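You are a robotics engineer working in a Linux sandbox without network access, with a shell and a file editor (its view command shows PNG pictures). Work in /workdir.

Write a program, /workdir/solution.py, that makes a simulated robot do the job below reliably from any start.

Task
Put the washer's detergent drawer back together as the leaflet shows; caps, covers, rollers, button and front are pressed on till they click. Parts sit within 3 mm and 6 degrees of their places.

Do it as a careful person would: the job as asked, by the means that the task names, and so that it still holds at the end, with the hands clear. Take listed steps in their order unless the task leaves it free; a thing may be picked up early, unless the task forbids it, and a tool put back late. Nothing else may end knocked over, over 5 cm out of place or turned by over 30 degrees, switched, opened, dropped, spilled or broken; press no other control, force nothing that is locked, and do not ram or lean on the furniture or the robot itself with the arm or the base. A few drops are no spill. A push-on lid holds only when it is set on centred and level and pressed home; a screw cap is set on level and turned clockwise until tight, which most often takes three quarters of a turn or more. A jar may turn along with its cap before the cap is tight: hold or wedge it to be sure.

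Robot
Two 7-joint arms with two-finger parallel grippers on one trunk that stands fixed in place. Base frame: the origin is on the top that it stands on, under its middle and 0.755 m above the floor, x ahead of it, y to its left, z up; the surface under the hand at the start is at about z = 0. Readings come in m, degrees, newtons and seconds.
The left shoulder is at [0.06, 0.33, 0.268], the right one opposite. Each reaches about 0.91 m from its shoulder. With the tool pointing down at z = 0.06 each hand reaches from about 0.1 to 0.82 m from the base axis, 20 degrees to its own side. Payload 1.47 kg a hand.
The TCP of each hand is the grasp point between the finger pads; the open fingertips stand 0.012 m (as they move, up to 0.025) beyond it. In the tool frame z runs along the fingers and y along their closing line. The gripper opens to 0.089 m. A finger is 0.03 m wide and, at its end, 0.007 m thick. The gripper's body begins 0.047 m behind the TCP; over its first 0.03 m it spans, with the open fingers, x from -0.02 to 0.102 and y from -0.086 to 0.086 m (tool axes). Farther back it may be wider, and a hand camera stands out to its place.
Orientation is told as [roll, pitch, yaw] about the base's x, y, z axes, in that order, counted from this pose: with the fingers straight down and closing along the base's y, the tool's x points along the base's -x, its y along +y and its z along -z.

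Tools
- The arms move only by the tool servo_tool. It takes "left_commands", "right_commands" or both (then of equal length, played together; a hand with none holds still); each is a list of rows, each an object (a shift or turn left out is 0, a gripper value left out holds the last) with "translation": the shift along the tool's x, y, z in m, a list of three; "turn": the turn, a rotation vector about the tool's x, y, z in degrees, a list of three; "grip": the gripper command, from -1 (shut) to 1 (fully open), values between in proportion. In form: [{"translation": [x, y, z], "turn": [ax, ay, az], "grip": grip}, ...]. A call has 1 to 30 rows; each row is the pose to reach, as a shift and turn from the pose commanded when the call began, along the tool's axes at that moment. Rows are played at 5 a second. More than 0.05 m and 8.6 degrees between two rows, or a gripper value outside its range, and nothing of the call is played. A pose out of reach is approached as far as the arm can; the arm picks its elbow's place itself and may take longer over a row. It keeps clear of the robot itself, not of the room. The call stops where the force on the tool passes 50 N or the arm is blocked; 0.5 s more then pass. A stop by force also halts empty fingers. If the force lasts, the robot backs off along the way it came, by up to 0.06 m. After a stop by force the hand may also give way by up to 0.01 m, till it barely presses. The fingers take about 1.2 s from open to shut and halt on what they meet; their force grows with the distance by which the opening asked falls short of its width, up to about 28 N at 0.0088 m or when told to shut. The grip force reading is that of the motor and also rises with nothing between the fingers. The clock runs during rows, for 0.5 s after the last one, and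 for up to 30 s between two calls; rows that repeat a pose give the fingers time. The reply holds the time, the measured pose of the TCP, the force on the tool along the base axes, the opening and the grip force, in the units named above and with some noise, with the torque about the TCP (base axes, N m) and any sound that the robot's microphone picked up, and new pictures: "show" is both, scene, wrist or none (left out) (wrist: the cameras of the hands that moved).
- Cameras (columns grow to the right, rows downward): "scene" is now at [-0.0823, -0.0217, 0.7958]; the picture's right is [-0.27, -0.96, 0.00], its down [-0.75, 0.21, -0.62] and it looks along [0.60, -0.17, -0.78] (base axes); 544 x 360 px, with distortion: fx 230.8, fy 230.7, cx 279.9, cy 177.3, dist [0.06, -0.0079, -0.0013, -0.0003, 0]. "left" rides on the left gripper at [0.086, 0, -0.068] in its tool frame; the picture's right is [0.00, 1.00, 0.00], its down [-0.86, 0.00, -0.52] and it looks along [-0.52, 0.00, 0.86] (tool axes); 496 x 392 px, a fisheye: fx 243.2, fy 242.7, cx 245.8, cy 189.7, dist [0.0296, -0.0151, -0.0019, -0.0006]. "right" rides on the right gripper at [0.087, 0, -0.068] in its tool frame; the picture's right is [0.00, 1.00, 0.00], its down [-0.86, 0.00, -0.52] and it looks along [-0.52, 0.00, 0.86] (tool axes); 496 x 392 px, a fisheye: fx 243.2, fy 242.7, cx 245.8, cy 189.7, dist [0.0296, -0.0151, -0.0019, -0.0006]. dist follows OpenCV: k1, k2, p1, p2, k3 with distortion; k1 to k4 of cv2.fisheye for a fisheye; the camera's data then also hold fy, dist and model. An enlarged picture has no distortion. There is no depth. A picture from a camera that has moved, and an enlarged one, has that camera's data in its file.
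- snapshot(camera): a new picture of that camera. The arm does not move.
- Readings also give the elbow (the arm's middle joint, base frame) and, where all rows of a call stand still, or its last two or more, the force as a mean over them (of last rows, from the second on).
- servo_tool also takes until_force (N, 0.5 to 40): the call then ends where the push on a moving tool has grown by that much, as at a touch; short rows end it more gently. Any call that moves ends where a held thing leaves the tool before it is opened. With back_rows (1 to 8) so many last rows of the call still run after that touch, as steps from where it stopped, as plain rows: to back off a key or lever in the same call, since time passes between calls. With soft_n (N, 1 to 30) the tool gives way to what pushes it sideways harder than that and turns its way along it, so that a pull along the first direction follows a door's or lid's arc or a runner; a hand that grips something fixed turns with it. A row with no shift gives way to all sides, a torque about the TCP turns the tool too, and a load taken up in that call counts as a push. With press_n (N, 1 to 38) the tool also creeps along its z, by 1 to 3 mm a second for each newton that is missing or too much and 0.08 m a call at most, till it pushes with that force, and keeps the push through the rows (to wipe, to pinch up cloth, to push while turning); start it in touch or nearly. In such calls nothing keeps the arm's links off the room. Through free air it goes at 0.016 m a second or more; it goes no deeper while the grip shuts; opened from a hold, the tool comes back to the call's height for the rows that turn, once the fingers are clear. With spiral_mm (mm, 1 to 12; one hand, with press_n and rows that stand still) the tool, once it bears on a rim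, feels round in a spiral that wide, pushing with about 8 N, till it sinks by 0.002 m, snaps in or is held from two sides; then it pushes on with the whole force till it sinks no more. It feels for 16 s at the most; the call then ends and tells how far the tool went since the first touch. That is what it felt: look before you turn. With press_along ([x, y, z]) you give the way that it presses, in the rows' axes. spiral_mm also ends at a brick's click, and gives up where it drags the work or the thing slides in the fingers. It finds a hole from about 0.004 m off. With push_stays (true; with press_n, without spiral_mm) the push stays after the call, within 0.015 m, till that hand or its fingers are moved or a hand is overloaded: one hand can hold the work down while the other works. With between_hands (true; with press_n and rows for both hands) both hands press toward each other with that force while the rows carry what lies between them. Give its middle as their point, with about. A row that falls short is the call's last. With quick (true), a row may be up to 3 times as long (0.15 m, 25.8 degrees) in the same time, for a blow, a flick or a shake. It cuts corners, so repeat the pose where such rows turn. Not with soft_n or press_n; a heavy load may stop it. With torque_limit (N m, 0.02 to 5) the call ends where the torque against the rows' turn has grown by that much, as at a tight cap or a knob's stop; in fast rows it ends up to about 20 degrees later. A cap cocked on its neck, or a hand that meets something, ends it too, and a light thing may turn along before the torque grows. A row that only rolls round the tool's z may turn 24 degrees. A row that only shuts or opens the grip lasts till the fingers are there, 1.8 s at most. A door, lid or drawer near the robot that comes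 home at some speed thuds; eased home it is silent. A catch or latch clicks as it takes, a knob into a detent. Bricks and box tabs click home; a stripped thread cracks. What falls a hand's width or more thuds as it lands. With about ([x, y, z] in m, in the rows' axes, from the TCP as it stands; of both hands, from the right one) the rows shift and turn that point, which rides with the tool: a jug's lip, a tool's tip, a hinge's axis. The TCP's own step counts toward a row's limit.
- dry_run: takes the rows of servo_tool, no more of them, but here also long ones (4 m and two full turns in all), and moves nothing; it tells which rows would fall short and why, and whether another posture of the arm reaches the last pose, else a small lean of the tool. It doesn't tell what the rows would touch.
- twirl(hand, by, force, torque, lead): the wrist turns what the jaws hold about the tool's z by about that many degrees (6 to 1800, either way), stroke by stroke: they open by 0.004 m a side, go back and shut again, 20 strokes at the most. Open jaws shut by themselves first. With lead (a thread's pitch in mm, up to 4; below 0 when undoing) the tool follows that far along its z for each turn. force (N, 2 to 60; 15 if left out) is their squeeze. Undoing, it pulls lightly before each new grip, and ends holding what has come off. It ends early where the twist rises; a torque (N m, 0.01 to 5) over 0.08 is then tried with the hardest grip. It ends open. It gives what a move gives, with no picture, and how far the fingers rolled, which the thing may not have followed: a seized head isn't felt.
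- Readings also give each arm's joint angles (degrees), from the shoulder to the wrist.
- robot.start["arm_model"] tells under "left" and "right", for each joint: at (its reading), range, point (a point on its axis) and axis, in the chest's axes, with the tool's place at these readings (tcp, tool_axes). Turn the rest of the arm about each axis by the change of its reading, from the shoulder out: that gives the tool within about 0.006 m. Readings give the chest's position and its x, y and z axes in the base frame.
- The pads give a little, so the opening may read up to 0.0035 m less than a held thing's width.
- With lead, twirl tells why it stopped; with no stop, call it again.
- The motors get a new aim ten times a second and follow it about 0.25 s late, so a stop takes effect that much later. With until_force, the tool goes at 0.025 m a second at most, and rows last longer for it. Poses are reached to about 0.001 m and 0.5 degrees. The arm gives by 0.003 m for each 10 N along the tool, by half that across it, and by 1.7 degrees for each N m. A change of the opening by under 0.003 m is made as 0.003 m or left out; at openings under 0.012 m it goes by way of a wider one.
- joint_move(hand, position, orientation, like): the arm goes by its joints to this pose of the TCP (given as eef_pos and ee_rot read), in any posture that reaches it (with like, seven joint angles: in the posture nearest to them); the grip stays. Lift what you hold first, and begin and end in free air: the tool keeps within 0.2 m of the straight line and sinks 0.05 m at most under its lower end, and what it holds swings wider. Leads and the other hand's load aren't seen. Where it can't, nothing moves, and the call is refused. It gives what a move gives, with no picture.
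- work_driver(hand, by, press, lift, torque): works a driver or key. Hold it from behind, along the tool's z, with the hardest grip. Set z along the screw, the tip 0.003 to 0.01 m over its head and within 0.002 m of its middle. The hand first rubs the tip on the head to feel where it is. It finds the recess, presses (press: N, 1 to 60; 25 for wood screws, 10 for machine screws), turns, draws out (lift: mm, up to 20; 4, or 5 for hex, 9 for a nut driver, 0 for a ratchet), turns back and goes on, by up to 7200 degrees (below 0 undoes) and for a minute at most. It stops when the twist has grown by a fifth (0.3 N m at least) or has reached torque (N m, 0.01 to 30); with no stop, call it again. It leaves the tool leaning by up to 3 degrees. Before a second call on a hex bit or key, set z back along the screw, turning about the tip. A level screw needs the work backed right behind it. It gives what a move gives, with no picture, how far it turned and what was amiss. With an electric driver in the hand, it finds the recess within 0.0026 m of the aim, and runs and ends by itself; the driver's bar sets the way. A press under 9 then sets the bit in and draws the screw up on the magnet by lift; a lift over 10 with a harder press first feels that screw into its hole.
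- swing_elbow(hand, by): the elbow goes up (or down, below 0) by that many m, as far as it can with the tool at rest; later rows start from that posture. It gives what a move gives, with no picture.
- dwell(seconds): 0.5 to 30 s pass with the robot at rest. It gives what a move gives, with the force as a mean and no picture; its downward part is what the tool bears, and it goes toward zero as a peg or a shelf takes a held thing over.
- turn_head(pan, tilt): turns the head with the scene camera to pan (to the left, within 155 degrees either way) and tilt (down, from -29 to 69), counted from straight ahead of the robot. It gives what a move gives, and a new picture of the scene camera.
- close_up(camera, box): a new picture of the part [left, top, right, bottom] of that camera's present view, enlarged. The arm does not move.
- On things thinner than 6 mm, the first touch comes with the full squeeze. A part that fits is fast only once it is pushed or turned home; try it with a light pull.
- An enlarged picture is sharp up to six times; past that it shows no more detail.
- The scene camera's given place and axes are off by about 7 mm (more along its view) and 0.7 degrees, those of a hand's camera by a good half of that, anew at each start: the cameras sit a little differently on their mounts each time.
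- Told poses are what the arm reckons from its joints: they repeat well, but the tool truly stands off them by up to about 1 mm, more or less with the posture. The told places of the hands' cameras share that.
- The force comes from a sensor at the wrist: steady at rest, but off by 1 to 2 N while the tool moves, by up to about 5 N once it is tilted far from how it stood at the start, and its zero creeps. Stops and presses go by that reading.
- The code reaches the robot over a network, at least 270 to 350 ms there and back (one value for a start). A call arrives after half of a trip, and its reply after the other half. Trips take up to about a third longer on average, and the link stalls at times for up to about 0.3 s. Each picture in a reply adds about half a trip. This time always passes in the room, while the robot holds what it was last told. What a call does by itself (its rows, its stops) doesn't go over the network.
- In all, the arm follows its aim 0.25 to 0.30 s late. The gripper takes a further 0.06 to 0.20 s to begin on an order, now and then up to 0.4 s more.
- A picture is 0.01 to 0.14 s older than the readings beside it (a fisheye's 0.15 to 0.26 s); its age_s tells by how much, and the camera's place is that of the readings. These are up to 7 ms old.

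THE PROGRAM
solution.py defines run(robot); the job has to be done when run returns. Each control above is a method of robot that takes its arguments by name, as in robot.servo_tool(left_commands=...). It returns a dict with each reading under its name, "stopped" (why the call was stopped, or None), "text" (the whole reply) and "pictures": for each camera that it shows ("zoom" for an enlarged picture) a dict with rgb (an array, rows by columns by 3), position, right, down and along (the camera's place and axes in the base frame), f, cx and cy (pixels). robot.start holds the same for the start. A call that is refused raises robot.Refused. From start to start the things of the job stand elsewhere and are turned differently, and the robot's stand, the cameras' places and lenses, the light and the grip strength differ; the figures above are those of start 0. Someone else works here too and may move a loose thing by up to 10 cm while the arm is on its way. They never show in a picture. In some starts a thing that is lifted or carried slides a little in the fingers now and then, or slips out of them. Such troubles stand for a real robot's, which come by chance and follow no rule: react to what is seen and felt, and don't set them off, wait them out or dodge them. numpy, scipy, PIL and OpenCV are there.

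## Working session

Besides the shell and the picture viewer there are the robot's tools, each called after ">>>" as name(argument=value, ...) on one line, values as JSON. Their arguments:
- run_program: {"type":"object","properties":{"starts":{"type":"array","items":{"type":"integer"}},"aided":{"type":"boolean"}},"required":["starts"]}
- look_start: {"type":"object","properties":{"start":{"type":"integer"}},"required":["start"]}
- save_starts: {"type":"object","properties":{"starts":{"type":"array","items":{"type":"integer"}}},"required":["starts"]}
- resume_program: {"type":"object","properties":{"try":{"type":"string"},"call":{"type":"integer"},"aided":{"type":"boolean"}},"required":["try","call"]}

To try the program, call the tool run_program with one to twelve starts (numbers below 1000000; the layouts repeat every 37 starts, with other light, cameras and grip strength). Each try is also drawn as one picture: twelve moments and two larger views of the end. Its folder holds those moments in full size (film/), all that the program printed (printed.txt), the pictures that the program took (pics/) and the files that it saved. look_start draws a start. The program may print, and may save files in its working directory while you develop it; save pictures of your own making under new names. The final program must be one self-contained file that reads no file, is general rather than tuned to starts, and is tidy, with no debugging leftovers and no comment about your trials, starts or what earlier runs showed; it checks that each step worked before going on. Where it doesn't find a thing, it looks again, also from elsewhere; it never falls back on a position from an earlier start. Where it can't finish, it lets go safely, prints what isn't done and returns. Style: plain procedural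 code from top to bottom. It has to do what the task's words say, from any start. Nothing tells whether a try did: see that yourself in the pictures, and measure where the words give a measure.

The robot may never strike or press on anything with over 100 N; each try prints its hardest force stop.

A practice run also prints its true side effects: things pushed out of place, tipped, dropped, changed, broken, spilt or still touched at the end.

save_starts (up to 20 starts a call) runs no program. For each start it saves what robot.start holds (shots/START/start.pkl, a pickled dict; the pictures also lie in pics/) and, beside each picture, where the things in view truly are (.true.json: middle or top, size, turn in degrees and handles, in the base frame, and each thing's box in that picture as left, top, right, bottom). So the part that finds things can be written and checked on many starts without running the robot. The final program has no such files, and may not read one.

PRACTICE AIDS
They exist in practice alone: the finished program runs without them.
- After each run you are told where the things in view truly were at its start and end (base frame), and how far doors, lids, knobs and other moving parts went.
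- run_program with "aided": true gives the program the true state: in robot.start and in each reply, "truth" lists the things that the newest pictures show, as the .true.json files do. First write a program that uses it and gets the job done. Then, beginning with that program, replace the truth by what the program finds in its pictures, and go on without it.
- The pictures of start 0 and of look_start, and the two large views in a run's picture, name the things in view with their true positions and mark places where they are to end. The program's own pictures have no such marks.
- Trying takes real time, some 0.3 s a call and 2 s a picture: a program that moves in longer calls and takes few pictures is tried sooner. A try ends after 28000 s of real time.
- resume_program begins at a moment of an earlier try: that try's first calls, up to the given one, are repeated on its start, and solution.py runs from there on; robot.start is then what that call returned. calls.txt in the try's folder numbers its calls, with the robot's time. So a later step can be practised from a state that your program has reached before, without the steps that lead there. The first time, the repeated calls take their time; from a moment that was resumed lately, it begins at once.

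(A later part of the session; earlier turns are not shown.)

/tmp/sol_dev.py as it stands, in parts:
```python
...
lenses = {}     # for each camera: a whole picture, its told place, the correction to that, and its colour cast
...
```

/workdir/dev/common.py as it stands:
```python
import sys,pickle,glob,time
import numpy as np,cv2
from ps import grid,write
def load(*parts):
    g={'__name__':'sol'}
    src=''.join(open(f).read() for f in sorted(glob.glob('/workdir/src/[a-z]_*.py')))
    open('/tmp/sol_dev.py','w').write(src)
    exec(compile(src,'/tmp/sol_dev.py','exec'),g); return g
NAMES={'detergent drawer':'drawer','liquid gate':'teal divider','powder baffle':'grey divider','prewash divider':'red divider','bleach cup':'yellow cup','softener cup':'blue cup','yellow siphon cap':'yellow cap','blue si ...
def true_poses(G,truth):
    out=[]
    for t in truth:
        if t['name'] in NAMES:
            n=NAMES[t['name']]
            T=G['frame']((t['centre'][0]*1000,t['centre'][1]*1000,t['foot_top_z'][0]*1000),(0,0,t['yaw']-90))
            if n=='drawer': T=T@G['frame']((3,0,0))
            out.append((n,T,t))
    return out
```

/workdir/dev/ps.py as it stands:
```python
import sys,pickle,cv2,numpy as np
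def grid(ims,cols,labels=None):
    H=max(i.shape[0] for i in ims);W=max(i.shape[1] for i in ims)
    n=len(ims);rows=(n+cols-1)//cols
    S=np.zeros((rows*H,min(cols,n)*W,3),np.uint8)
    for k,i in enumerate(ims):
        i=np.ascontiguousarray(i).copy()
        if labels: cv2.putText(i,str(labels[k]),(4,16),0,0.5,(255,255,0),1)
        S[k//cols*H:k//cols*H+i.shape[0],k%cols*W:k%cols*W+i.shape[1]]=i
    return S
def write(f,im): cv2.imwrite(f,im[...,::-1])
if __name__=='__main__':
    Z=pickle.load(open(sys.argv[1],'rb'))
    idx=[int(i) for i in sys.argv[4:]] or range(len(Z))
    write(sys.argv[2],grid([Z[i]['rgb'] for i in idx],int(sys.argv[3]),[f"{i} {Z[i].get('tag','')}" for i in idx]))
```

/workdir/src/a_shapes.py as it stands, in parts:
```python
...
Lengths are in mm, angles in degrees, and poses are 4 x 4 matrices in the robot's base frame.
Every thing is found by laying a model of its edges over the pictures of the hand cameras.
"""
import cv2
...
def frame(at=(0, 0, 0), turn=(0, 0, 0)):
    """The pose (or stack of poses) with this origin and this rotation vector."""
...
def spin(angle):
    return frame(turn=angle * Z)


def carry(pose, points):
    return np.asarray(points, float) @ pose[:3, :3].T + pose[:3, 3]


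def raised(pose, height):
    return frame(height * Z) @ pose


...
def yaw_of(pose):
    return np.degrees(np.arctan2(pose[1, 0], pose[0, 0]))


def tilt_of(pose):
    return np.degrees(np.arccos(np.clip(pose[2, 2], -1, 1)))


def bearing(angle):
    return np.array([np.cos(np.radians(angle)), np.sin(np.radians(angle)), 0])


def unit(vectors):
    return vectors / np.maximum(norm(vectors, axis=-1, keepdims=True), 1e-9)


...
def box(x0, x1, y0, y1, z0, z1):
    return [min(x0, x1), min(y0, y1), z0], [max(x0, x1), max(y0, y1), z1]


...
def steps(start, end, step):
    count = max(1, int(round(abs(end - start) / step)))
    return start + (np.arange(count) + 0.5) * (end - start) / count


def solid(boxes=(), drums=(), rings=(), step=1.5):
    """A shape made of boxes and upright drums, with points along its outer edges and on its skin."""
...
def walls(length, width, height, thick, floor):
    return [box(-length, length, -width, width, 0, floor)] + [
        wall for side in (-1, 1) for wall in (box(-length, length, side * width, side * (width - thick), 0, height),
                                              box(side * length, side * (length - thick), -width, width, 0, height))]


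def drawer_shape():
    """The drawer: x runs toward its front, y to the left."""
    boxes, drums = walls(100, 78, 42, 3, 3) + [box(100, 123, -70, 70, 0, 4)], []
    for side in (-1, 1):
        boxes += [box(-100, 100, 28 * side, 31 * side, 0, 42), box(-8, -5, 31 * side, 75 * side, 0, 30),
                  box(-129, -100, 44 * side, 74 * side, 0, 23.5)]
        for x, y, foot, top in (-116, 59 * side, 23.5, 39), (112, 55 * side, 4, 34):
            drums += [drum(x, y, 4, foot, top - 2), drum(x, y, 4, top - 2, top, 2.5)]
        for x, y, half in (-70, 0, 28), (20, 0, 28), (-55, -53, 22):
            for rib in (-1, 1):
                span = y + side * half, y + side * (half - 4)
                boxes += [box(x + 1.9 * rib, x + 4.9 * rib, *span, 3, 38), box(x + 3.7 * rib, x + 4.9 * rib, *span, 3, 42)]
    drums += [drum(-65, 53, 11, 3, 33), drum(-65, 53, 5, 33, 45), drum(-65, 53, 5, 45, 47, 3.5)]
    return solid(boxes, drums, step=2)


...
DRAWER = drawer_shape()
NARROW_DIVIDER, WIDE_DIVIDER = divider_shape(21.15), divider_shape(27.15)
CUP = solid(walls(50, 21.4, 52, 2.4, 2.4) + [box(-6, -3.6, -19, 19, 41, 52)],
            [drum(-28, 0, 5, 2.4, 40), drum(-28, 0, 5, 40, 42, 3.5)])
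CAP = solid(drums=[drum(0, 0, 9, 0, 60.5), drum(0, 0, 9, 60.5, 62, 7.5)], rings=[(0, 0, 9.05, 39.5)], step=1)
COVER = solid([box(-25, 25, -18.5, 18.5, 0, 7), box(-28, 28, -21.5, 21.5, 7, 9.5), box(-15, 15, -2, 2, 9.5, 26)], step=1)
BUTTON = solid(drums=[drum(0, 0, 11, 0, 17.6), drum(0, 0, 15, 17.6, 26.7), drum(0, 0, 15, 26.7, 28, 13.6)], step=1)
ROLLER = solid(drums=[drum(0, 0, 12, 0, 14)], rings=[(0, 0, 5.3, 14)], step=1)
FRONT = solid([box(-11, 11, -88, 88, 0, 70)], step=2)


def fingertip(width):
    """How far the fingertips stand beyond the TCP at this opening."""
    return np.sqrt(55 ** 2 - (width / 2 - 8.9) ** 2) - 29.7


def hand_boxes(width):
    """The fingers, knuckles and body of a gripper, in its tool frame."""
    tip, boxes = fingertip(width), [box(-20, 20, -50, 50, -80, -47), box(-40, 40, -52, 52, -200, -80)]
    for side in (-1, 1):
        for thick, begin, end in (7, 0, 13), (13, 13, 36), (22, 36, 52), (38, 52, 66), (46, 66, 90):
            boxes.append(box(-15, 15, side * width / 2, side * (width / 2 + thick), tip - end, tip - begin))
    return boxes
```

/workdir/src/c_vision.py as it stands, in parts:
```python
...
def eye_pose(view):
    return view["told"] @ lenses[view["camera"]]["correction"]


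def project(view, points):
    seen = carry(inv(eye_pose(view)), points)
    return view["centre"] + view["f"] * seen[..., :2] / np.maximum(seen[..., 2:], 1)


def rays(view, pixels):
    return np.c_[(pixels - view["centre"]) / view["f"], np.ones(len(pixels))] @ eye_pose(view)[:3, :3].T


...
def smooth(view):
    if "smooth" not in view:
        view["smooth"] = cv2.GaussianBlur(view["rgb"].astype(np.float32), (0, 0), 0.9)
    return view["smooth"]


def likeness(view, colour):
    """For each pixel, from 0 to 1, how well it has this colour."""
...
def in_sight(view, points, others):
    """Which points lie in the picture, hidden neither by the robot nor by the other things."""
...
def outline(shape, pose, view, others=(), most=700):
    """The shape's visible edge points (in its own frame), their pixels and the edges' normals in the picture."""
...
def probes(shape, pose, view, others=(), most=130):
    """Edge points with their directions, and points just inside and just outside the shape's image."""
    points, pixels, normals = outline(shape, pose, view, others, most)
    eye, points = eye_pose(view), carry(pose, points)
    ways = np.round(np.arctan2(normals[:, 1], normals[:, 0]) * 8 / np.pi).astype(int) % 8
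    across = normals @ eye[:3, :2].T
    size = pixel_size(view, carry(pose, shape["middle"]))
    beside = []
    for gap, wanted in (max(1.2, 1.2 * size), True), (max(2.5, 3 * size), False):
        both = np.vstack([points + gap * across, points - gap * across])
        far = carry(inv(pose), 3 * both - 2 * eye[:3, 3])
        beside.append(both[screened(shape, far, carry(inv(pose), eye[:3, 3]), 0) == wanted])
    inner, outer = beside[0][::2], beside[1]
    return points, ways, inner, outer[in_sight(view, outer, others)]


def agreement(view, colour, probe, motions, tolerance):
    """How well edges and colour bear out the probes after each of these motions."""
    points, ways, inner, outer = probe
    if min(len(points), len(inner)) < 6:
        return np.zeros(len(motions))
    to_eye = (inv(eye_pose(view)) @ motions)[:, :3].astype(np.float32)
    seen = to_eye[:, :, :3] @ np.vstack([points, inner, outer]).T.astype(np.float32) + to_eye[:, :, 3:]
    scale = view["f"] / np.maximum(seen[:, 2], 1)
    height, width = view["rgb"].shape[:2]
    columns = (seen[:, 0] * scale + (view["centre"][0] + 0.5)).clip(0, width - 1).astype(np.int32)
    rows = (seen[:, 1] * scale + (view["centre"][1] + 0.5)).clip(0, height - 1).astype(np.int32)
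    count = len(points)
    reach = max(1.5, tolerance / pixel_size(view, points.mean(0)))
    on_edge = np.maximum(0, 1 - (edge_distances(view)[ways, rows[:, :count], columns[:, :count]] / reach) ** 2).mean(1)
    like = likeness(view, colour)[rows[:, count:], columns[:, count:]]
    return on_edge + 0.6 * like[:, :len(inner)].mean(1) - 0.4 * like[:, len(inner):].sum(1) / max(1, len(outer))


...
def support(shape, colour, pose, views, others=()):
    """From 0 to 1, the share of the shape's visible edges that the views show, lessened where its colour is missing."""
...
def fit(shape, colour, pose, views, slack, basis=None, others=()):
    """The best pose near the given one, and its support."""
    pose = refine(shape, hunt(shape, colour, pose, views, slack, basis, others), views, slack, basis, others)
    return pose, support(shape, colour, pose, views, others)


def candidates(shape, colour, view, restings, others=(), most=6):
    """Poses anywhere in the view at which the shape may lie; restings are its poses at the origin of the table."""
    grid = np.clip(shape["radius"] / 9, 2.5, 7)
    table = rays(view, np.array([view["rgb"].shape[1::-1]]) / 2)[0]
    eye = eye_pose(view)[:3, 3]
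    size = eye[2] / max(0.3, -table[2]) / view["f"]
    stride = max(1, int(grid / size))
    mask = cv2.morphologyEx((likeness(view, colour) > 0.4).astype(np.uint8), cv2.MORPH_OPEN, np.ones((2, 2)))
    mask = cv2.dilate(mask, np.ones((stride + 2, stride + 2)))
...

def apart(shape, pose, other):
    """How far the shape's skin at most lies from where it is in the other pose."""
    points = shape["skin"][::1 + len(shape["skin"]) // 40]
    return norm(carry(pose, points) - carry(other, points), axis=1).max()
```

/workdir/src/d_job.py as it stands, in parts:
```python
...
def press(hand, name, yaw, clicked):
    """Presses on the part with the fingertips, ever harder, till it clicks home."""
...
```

View /workdir/dev/a.png

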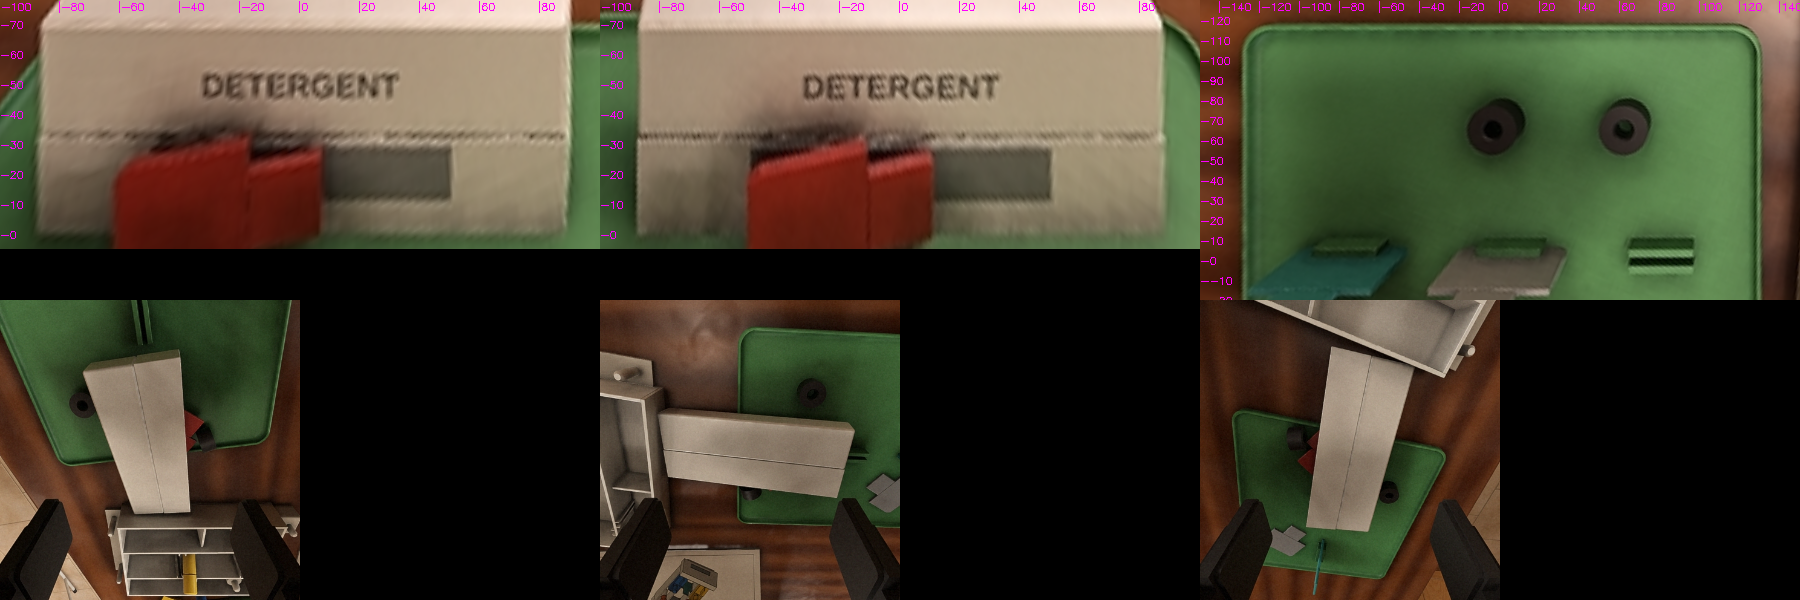

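```bash
cd /workdir; cp -r src /tmp/src_v1; python3 - <<'E'
import re
s=open('src/a_shapes.py').read()
s=s.replace('''Every thing is found by laying a model of its edges over the pictures of the hand cameras.
"""''','''Every thing is found by laying a model of its edges over the camera pictures. A check that fails
raises RuntimeError; the part is then looked for again, and its step is repeated.
"""''')
s=s.replace('walls(100, 78, 42, 3, 3) + [box(100, 123, -70, 70, 0, 4)]','walls(100, 78, 42, 3, 4) + [box(100, 123, -70, 70, 0, 4.5)]')
s=s.replace("rings=[(0, 0, 9.05, 39.5)], step=1)","rings=[(0, 0, 9.05, 39.5), (0, 0, 5.6, 0)], step=1)")
s=s.replace("rings=[(0, 0, 5.3, 14)], step=1)","rings=[(0, 0, 5.3, 0), (0, 0, 5.3, 14)], step=1)")
s=s.replace('''FRONT = solid([box(-11, 11, -88, 88, 0, 70)], step=2)
''','''FRONT = solid([box(-11, 11, -88, 88, 0, 70)], step=2)
TRAY = solid(walls(115, 130, 11, 4, 5), step=2)
HOLDER = solid([box(-6, 6, -16, 16, 0, 12)])
LEAFLET = solid([box(-150, 150, -210, 210, -4, 0)], step=5)
''')
s=s.replace('''    """The fingers, knuckles and body of a gripper, in its tool frame."""
    tip, boxes = fingertip(width), [box(-20, 20, -50, 50, -80, -47), box(-40, 40, -52, 52, -200, -80)]
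''','''    """The body, camera, fingers and knuckles of a hand, in its tool frame."""
    tip, boxes = fingertip(width), [box(-20, 20, -50, 50, -80, -47), box(-42, 42, -52, 52, -290, -80), box(20, 102, -22, 22, -110, -47)]
''')
s=s.replace('''def bearing(angle):''','''def angle_between(a, b):
    return np.degrees(np.arccos(np.clip(unit(a) @ unit(b), -1, 1)))


def aligning(a, b):
    """The shortest turn that takes the direction a to b."""
    axis = np.cross(a, b)
    return frame(turn=angle_between(a, b) * unit(axis if norm(axis) > 1e-6 else np.cross(a, X + 2 * Y)))


def about(point, motion):
    """The motion with its turn taken about this point."""
    return frame(point) @ motion @ frame(-np.asarray(point))


def bearing(angle):''')
open('src/a_shapes.py','w').write(s)

s=open('src/c_vision.py').read()
s=s.replace("ways = np.round(np.arctan2(normals[:, 1], normals[:, 0]) * 8 / np.pi).astype(int) % 8","ways = np.arctan2(normals[:, 1], normals[:, 0])")
s=s.replace('''    count = len(points)
    reach''','''    count, turn = len(points), to_eye[:, :2, :3] @ eye_pose(view)[:3, :2]
    roll = np.arctan2(turn[:, 1, :1] - turn[:, 0, 1:], turn[:, 0, :1] + turn[:, 1, 1:])
    ways = ((ways + roll) * (8 / np.pi) + 16.5).astype(np.int32) & 7
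    reach''')
a=s.index("def candidates("); b=s.index("def apart(")
s=s[:a]+'''def patches(view, colour, radius, grid):
    """Lines of sight, about grid mm apart, through each patch of the colour that is large enough for this radius."""
    ahead = rays(view, np.array([view["rgb"].shape[1::-1]]) / 2)[0]
    size = eye_pose(view)[2, 3] / max(0.3, -ahead[2]) / view["f"]
    stride = max(1, int(grid / size))
    mask = cv2.morphologyEx((likeness(view, colour) > 0.4).astype(np.uint8), cv2.MORPH_OPEN, np.ones((2, 2)))
    _, labels, stats, _ = cv2.connectedComponentsWithStats(cv2.dilate(mask, np.ones((stride + 2, stride + 2))))
    for label in 1 + np.argsort(-stats[1:, cv2.CC_STAT_AREA])[:14]:
        if stats[label, cv2.CC_STAT_AREA] * size ** 2 > 0.12 * radius ** 2:
            sights = rays(view, stride * np.argwhere(labels[::stride, ::stride] == label)[:, ::-1])
            yield sights[sights[:, 2] < -0.2]


def candidates(shape, colour, view, heights, attitudes, rolls, others, within, most):
    """Poses at which the shape may lie, with its middle at one of the heights and in the circle (point, radius) within.
    attitudes(sight) lists the ways it may be turned; each is also rolled about the line of sight by the rolls."""
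    grid, eye, found = np.clip(shape["radius"] / 9, 2.5, 7), eye_pose(view)[:3, 3], []
    for sights in patches(view, colour, shape["radius"], grid):
        for height in heights:
            spots = eye + sights * ((height - eye[2]) / sights[:, 2:])
            spots = spots[norm((spots - within[0])[:, :2], axis=1) < within[1]]
            spots = spots[in_sight(view, spots, others)]
            if len(spots) < 3:
                continue
            spots = spots[::1 + len(spots) * len(rolls) // 8000]
            centre = spots[norm(spots - spots.mean(0), axis=1).argmin()]
            sight = unit(centre - eye)
            motions = (frame(spots)[:, None] @ frame(turn=np.outer(rolls, sight)) @ frame(-centre)).reshape(-1, 4, 4)
            for attitude in attitudes(sight):
                pose = frame(centre) @ attitude @ frame(-shape["middle"])
                score = agreement(view, colour, probes(shape, pose, view, most=70), motions, 1.3 * grid)
                found += [(score[i], motions[i] @ pose) for i in np.argsort(-score)[:3]]
    chosen = []
    for _, pose in sorted(found, key=lambda entry: -entry[0]):
        if len(chosen) < most and all(apart(shape, pose, other) > 3 * grid for other in chosen):
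            chosen.append(pose)
    return chosen


'''+s[b:]
open('src/c_vision.py','w').write(s)
E
cat > src/d_things.py <<'E'


# ---------------------------------------------------------------------------------- the things

things = {}     # by name: shape, colour, pose (None while unknown) and, for parts, how they are fitted


def thing(shape, colour, repeat):
    """repeat: the turn about its z after which it looks the same (0 if it is round)."""
    return {"shape": shape, "colour": colour, "repeat": repeat, "pose": None, "host": None, "fitted": False}


def part(shape, colour, repeat, host, seat, entry, grip, pinches, rests, heel=0, gape=None):
    """seat: its place on its host. entry: the height over the seat at which it meets the host.
    grip: how it is held for fitting: fingertips' place, yaw and width.
    pinches: where else it can be held: an axis to close along and the box between the pads.
    rests: how it can be set down: its upward axis, the turns it still needs then, and how far it may tilt.
    heel: half its length, if it goes in one end first. gape: the fingers' opening for pressing it, if it has to click."""
    return dict(thing(shape, colour, repeat), host=host, seat=frame(seat), entry=entry, grip=grip, pinches=pinches,
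                rests=rests, heel=heel, gape=gape, clicked=False)


def divider(shape, colour, x, y):
    half = shape["boxes"][0, 1, 1]
    pinches = [(0, box(-1.5, 1.5, -12.8, 12.8, 38, 60)), (1, box(-1.5, 1.5, -12.8, 12.8, 40, 60)),
               (0, box(-1.5, 1.5, -half, half, 4, 38)), (1, box(-1.5, 1.5, -half, half, 4, 38)), (2, box(-1.5, 1.5, -12.8, 12.8, 0, 60))]
    return part(shape, colour, 180, "drawer", (x, y, 4), 38, ((0, 0, 41), 90, 3), pinches, [(Z, 0, 1), (X, 1, 80), (-X, 1, 80)])


def cup(colour, y):
    body = box(-50, 50, -21.4, 21.4, 0, 52)
    rests = [(Z, 0, 20), (X, 1, 6), (-X, 1, 6), (Y, 2, 20), (-Y, 2, 20), (-Z, 2, 20)]
    return part(CUP, colour, 360, "drawer", (46, y, 4), 38, ((0, 0, 40.5), 0, 42.8), [(1, body), (2, body)], rests, heel=50)


def cap(colour):
    pinches = [(1, box(-1.5, 1.5, -9, 9, 2, 60)), (2, box(-6, 6, -6, 6, 0, 62))]
    return part(CAP, colour, 0, colour + " cup", (-28, 0, 8), 34, ((0, 0, 46), 0, 18), pinches, [(Z, 0, 1), (X, 1, 6), (-X, 1, 6)], gape=0)


def cover(colour):
    plate, tab = box(-28, 28, -21.5, 21.5, 7, 9.5), box(-15, 15, -2, 2, 9.5, 26)
    pinches = [(0, plate), (1, plate), (0, tab), (1, tab), (2, box(-15, 15, -2, 2, 0, 26))]
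    rests = [(Z, 0, 55)] + [(axis, 1, 45) for axis in (X, -X, Y, -Y)] + [(-Z, 2, 45)]
    return part(COVER, colour, 180, colour + " cup", (22, 0, 45), 7, ((0, 0, 11), 0, 4), pinches, rests, heel=25, gape=0)


def button():
    pinches = [(1, box(-1.5, 1.5, -15, 15, 17.6, 26.7)), (1, box(-1.5, 1.5, -11, 11, 0, 17)), (2, box(-8, 8, -8, 8, 0, 28))]
    rests = [(Z, 0, 15), (X, 1, 15), (-X, 1, 15), (-Z, 2, 15)]
    return part(BUTTON, "orange", 0, "drawer", (-65, 53, 34), 13, ((0, 0, 13), 0, 30), pinches, rests, gape=0)


def roller(y):
    pinches = [(1, box(-1.5, 1.5, -12, 12, 0, 14)), (2, box(-8, 8, -8, 8, 0, 14))]
    rests = [(Z, 0, 30), (-Z, 0, 30), (X, 1, 3), (-X, 1, 3)]
    return part(ROLLER, "black", 0, "drawer", (-116, y, 24), 15, ((0, 0, 1.5), 0, 24), pinches, rests, gape=11)


def front():
    body = box(-11, 11, -88, 88, 0, 70)
    rests = [(Z, 0, 1), (Y, 1, 1), (-Y, 1, 1), (X, 2, 20), (-X, 2, 20), (-Z, 2, 1)]
    return part(FRONT, "white", 360, "drawer", (112, 0, 5), 29, ((0, 0, 46), 90, 22), [(0, body), (2, body)], rests, gape=0)


def parts_in_order():
    """The parts, in the leaflet's order."""
    return {"red divider": divider(NARROW_DIVIDER, "red", -55, -53), "grey divider": divider(WIDE_DIVIDER, "grey", -70, 0),
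            "teal divider": divider(WIDE_DIVIDER, "teal", 20, 0), "blue cup": cup("blue", 53), "yellow cup": cup("yellow", -53),
            "blue cap": cap("blue"), "yellow cap": cap("yellow"), "blue cover": cover("blue"), "yellow cover": cover("yellow"),
            "button": button(), "left roller": roller(59), "right roller": roller(-59), "front": front()}


def others(*names):
    """Shapes and poses of all known things but the named ones."""
    return [(one["shape"], one["pose"]) for name, one in things.items() if name not in names and one["pose"] is not None]


def riders(name):
    """The parts that have been fitted to this thing, and to those."""
    return [rider for other, one in things.items() if one["host"] == name and one["fitted"] for rider in [other] + riders(other)]


def set_pose(name, pose):
    """Notes where the thing is now; what is fitted to it goes along."""
    for rider in riders(name):
        things[rider]["pose"] = pose @ inv(things[name]["pose"]) @ things[rider]["pose"]
    things[name]["pose"] = pose


def centre(name):
    return carry(things[name]["pose"], things[name]["shape"]["middle"])


def seat(name):
    return things[things[name]["host"]]["pose"] @ things[name]["seat"]


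def at_seat(name):
    """Whether the part is where it belongs, but for the last press."""
    one = things[name]
    error = inv(seat(name)) @ one["pose"]
    repeat = one["repeat"] or 1
    return (norm(carry(error, one["shape"]["middle"]) - one["shape"]["middle"]) < (2.5 if one["gape"] is None else 4)
            and tilt_of(error) < 5 and abs((yaw_of(error) + repeat / 2) % repeat - repeat / 2) < 5)


def floor_at(point):
    """The height of the table, or of the tray's or drawer's floor, under the point."""
    for shape, pose in others():
        if (shape is TRAY or shape is DRAWER) and (np.abs(carry(inv(pose), point)[:2]) < shape["boxes"][0, 1, :2]).all():
            return shape["boxes"][0, 1, 2]
    return 0


def settled(name, pose):
    """The pose without what is noise or makes no difference: flat where it is nearly flat, and a round part's y level."""
    one = things[name]
    shape, middle = one["shape"], carry(pose, one["shape"]["middle"])
    if shape is ROLLER and tilt_of(pose) > 90:
        pose = pose @ about(shape["middle"], frame(turn=180 * X))
    if not one["repeat"]:
        pose = pose @ spin(np.degrees(np.arctan2(pose[2, 1], pose[2, 0])))
    upward = max(np.vstack([pose[:3, :3].T, -pose[:3, :3].T]), key=lambda axis: axis[2])
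    if angle_between(upward, Z) < 3.5:
        pose = about(middle, aligning(upward, Z)) @ pose
    gap = carry(pose, shape["skin"])[:, 2].min() - floor_at(middle)
    return raised(pose, -gap) if gap < 2.5 else pose


def obstacles(*names):
    """Points on all known things but the named ones, floors left out."""
    points = np.vstack([np.zeros((0, 3))] + [carry(pose, shape["skin"]) for shape, pose in others(*names)])
    return points[points[:, 2] > 5.6]


def clearance(hand, pose, width, points):
    """The gap between the hand and wrist at this tool pose and the nearest of the points, 20 at the most."""
    gap = norm(points - wrist(hand, pose), axis=1).min(initial=85) - 65
    points, boxes = carry(inv(pose), points), np.array(hand_boxes(width))
    points = points[(points[:, 2] < 45) & (np.abs(points[:, 1]) < 110) & (np.abs(points[:, 0] - 30) < 92)][:, None]
    return np.maximum(boxes[:, 0] - points, points - boxes[:, 1]).max(2).min(initial=gap)


def lowest(pose, width):
    """The height of the hand's lowest point at this tool pose."""
    boxes = np.array(hand_boxes(width))
    return pose[2, 3] + (boxes * pose[2, :3]).min(1).sum(1).min()
E
cat > src/e_finding.py <<'E'


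# ---------------------------------------------------------------------------------- finding


def refit(name, views, slack, basis=None):
    one = things[name]
    return fit(one["shape"], one["colour"], one["pose"], views, slack, basis, others(name))


def search_upright(name, views, within):
    """Poses at which the thing may stand, each with its support in the views, the best first."""
    shape, colour, repeat = (things[name][key] for key in ("shape", "colour", "repeat"))
    around, large = others(name, *riders(name)), shape["radius"] > 120
    turns = [spin(yaw) for yaw in range(0, repeat or 1, 5 if shape["radius"] > 80 else 10)]
    poses = candidates(shape, colour, views[0], [shape["middle"][2] + (0 if large else 4)], lambda sight: turns, [0], around, within, 6)
    if repeat == 360:
        poses += [pose @ about(shape["middle"], spin(180)) for pose in poses[:2]]
    found = []
    for pose in poses:
        pose, seen = fit(shape, colour, pose, views[:1], [5, 5, 5, 0.5, 0.5, 3] if large else [3, 3, 0, 0, 0, 5 * bool(repeat)], others=around)
        also = [fit(shape, colour, pose, [view], [2, 2, 0, 0, 0, bool(repeat)], others=around)[1] for view in views[1:]]
        found.append((pose, np.mean([seen] + also)))
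    return sorted(found, key=lambda entry: -entry[1])


def search_tumbled(name, views, heights, within):
    """Poses at which the part may lie in any way, each with its support in the views, the best first."""
    shape, colour, repeat = (things[name][key] for key in ("shape", "colour", "repeat"))
    around = others(name)
    sides = [np.sin(np.radians(polar)) * bearing(azimuth) + np.cos(np.radians(polar)) * Z for polar in range(0, 181, 18)
             for azimuth in (steps(0, repeat, 20 / max(0.01, np.sin(np.radians(polar)))) if repeat else [0])]
    poses = candidates(shape, colour, views[0], heights, lambda sight: [aligning(side, sight) for side in sides],
                       np.arange(0, 360, 12), around, within, 16)
    found = []
    for pose in poses:
        for seen_in, slack in (views[:1], [3, 3, 8, 8, 8, 5]), (views, [1, 1, 12, 3, 3, 2]), (views, [1.5, 1.5, 1.5, 4, 4, 4]):
            middle = carry(pose, shape["middle"])
            pose, seen = fit(shape, colour, pose, seen_in, slack, frame(middle) @ aligning(Z, middle - eye_pose(views[0])[:3, 3]), around)
        if carry(pose, shape["skin"])[:, 2].min() > -6:
            found.append((pose, seen))
    return sorted(found, key=lambda entry: -entry[1])


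def recess_shows(pose, views):
    """Above 0 if the views show the front's dark recess where this pose has it, below 0 if they show none there."""
    evidence = 0
    for view in views:
        shades = []
        for spots in [(11, y, 20) for y in range(-42, 43, 6)], [(11, y, 20) for y in (-78, -70, -62, 62, 70, 78)]:
            spots = carry(pose, spots)
            columns, rows = project(view, spots[in_sight(view, spots, others("front"))]).astype(int).T
            shades.append(smooth(view)[rows, columns].mean(1))
        if min(map(len, shades)) >= 3 and angle_between(pose[:3, 0], eye_pose(view)[:3, 3] - carry(pose, (11, 0, 20))) < 80:
            evidence += 0.8 - np.median(shades[0]) / np.median(shades[1])
    return evidence


def right_way_round(name, pose, views):
    """Of the pose and those half a turn from it, which look much alike, the one that the views bear out, and its support."""
    shape, colour = things[name]["shape"], things[name]["colour"]
    poses = sorted((pose @ about(shape["middle"], frame(turn=180 * axis)) for axis in (0 * X, X, Y, Z)), key=tilt_of)
    if shape is FRONT:
        poses = [max(poses, key=lambda one: recess_shows(one, views))]
    return max((fit(shape, colour, one, views, [1.5, 1.5, 1.5, 2, 2, 2], others=others(name)) for one in poses), key=lambda entry: entry[1])
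E
mv src/d_job.py /tmp/src_v1/d_job_old.py
cat > dev/t_tumble.py <<'E'
from common import *
G=load();globals().update(G)
def scene(r):
    D=pickle.load(open(f'../runs/{r}/drop.pkl','rb'));lenses.update(D['lenses'])
    things.clear(); things.update(drawer=thing(DRAWER,'white',360),**parts_in_order())
    for n,p in D['poses'].items(): things[n]['pose']=p
    for k,t in D['truth'].items():
        if t['name']=='detergent drawer': things['drawer']['pose']=true_poses(G,[t])[0][1]
    return D
if __name__=='__main__':
  ims=[];lab=[];out={}
  for r in sys.argv[1:]:
    D=scene(r)
    for k,V in D['views'].items():
        if not isinstance(k,tuple): continue
        n=NAMES[k[0]]; n=[d for d in D['dropped'] if n in d][0]; t=D['truth'][k]; c=np.array(k[1])*1000
        t0=time.time(); V=V[1:]+V[:1]; keep=things[n]['pose']; things[n]['pose']=None
        F=search_tumbled(n,V,[c[2]+8],(c+[6,-5,0],30))
        if not F: print(r,n,'none'); continue
        p,s=right_way_round(n,F[0][0],V); things[n]['pose']=p; out[r,k]=p
        print(r[-7:],n,'%.2f/%.2f'%(s,F[0][1]),'err %.1f'%norm(centre(n)-c),'tilt %.0f/%d'%(tilt_of(p),t['tilt']),'%.0fs'%(time.time()-t0),flush=True)
        im=V[0]['rgb'].copy()
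        for u in outline(things[n]['shape'],p,V[0],others(n))[1].round().astype(int): cv2.circle(im,tuple(map(int,u)),1,(255,0,255),-1)
        ims.append(cv2.resize(im,(230,230),interpolation=cv2.INTER_AREA));lab.append('%s %.2f'%(n[:9],s))
        if 'roller' in n: things[n]['pose']=keep
  pickle.dump((ims,lab,out),open('/tmp/tumble_%s.pkl'%sys.argv[1],'wb'))
E
cd dev; export OMP_NUM_THREADS=1 OPENBLAS_NUM_THREADS=1; (python3 t_tumble.py 016_start4 015_start9 > /tmp/o1 2>&1 &  python3 t_tumble.py 016_start8 016_start10 > /tmp/o2 2>&1; wait); cat /tmp/o1 /tmp/o2
```

```text
(no output)
```

```bash
cd /workdir; ls -la . src dev; cat /tmp/o1 /tmp/o2 2>/dev/null | head -50; ls /tmp/src_v1; wc -l src/*.py /tmp/src_v1/*.py
```

```text
.:
total 92
drwxr-xr-x  9 agent agent  4096 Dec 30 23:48 .
drwxr-xr-x 22 root  root   4096 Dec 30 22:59 ..
drwxr-xr-x  2 agent agent  4096 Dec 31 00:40 __pycache__
drwxr-xr-x  3 agent agent  4096 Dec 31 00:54 dev
drwxr-xr-x  2 agent agent  4096 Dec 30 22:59 pics
drwxr-xr-x 41 agent agent  4096 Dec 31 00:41 runs
drwxr-xr-x 42 agent agent  4096 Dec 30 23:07 shots
-rw-r--r--  1 agent agent 56782 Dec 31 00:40 solution.py
drwxr-xr-x  2 agent agent  4096 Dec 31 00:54 src
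drwxr-xr-x  3 agent agent  4096 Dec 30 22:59 start0

dev:
total 7760
drwxr-xr-x 3 agent agent    4096 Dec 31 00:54 .
drwxr-xr-x 9 agent agent    4096 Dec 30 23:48 ..
drwxr-xr-x 2 agent agent    4096 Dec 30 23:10 __pycache__
-rw-r--r-- 1 agent agent  927694 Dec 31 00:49 a.png
-rw-r--r-- 1 agent agent 3062334 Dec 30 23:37 b.png
-rwxr-xr-x 1 agent agent     107 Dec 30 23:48 build.sh
-rw-r--r-- 1 agent agent    1741 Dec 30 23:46 colstat.py
-rw-r--r-- 1 agent agent    1021 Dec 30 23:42 common.py
-rw-r--r-- 1 agent agent     960 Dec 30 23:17 drawer_par.pkl
-rw-r--r-- 1 agent agent    1858 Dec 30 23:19 drawer_par2.pkl
-rw-r--r-- 1 agent agent     253 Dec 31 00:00 ds.py
-rw-r--r-- 1 agent agent     567 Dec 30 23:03 dump.py
-rw-r--r-- 1 agent agent     880 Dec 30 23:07 dump2.py
-rw-r--r-- 1 agent agent     585 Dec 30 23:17 f2.py
-rw-r--r-- 1 agent agent     704 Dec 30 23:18 f3.py
-rw-r--r-- 1 agent agent    1712 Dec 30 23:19 f4.py
-rw-r--r-- 1 agent agent    2084 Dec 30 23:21 f5.py
-rw-r--r-- 1 agent agent    1062 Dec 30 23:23 f6.py
-rw-r--r-- 1 agent agent    1948 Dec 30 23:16 fit_drawer.py
-rw-r--r-- 1 agent agent    2427 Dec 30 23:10 lib0.py
-rw-r--r-- 1 agent agent    6889 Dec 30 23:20 pfit.py
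-rw-r--r-- 1 agent agent     737 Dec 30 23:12 ps.py
-rw-r--r-- 1 agent agent    1298 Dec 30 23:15 rect.py
-rw-r--r-- 1 agent agent 3807110 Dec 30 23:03 scenes.png
-rw-r--r-- 1 agent agent     689 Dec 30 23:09 sheet.py
-rw-r--r-- 1 agent agent     308 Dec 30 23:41 sv.py
-rw-r--r-- 1 agent agent     835 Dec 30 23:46 t3.py
-rw-r--r-- 1 agent agent    1277 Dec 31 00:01 t4.py
-rw-r--r-- 1 agent agent    1151 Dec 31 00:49 t5.py
-rw-r--r-- 1 agent agent    2036 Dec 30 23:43 t_det.py
-rw-r--r-- 1 agent agent    1263 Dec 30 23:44 t_det2.py
-rw-r--r-- 1 agent agent    1504 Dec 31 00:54 t_tumble.py
-rw-r--r-- 1 agent agent     724 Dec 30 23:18 tri.py
-rw-r--r-- 1 agent agent    4275 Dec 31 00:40 x_drop.py
-rw-r--r-- 1 agent agent    2921 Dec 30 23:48 x_log.py
-rw-r--r-- 1 agent agent    1050 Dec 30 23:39 x_survey.py

src:
total 56
drwxr-xr-x 2 agent agent  4096 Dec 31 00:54 .
drwxr-xr-x 9 agent agent  4096 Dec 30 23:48 ..
-rw-r--r-- 1 agent agent  9373 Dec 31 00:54 a_shapes.py
-rw-r--r-- 1 agent agent  7573 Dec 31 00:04 b_arms.py
-rw-r--r-- 1 agent agent 15208 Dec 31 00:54 c_vision.py
-rw-r--r-- 1 agent agent  7280 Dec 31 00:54 d_things.py
-rw-r--r-- 1 agent agent  3823 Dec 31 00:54 e_finding.py
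a_shapes.py
b_arms.py
c_vision.py
d_job.py
d_job_old.py
   209 src/a_shapes.py
   175 src/b_arms.py
   270 src/c_vision.py
   148 src/d_things.py
    65 src/e_finding.py
   190 /tmp/src_v1/a_shapes.py
   175 /tmp/src_v1/b_arms.py
   265 /tmp/src_v1/c_vision.py
   379 /tmp/src_v1/d_job.py
   379 /tmp/src_v1/d_job_old.py
  2255 total
```

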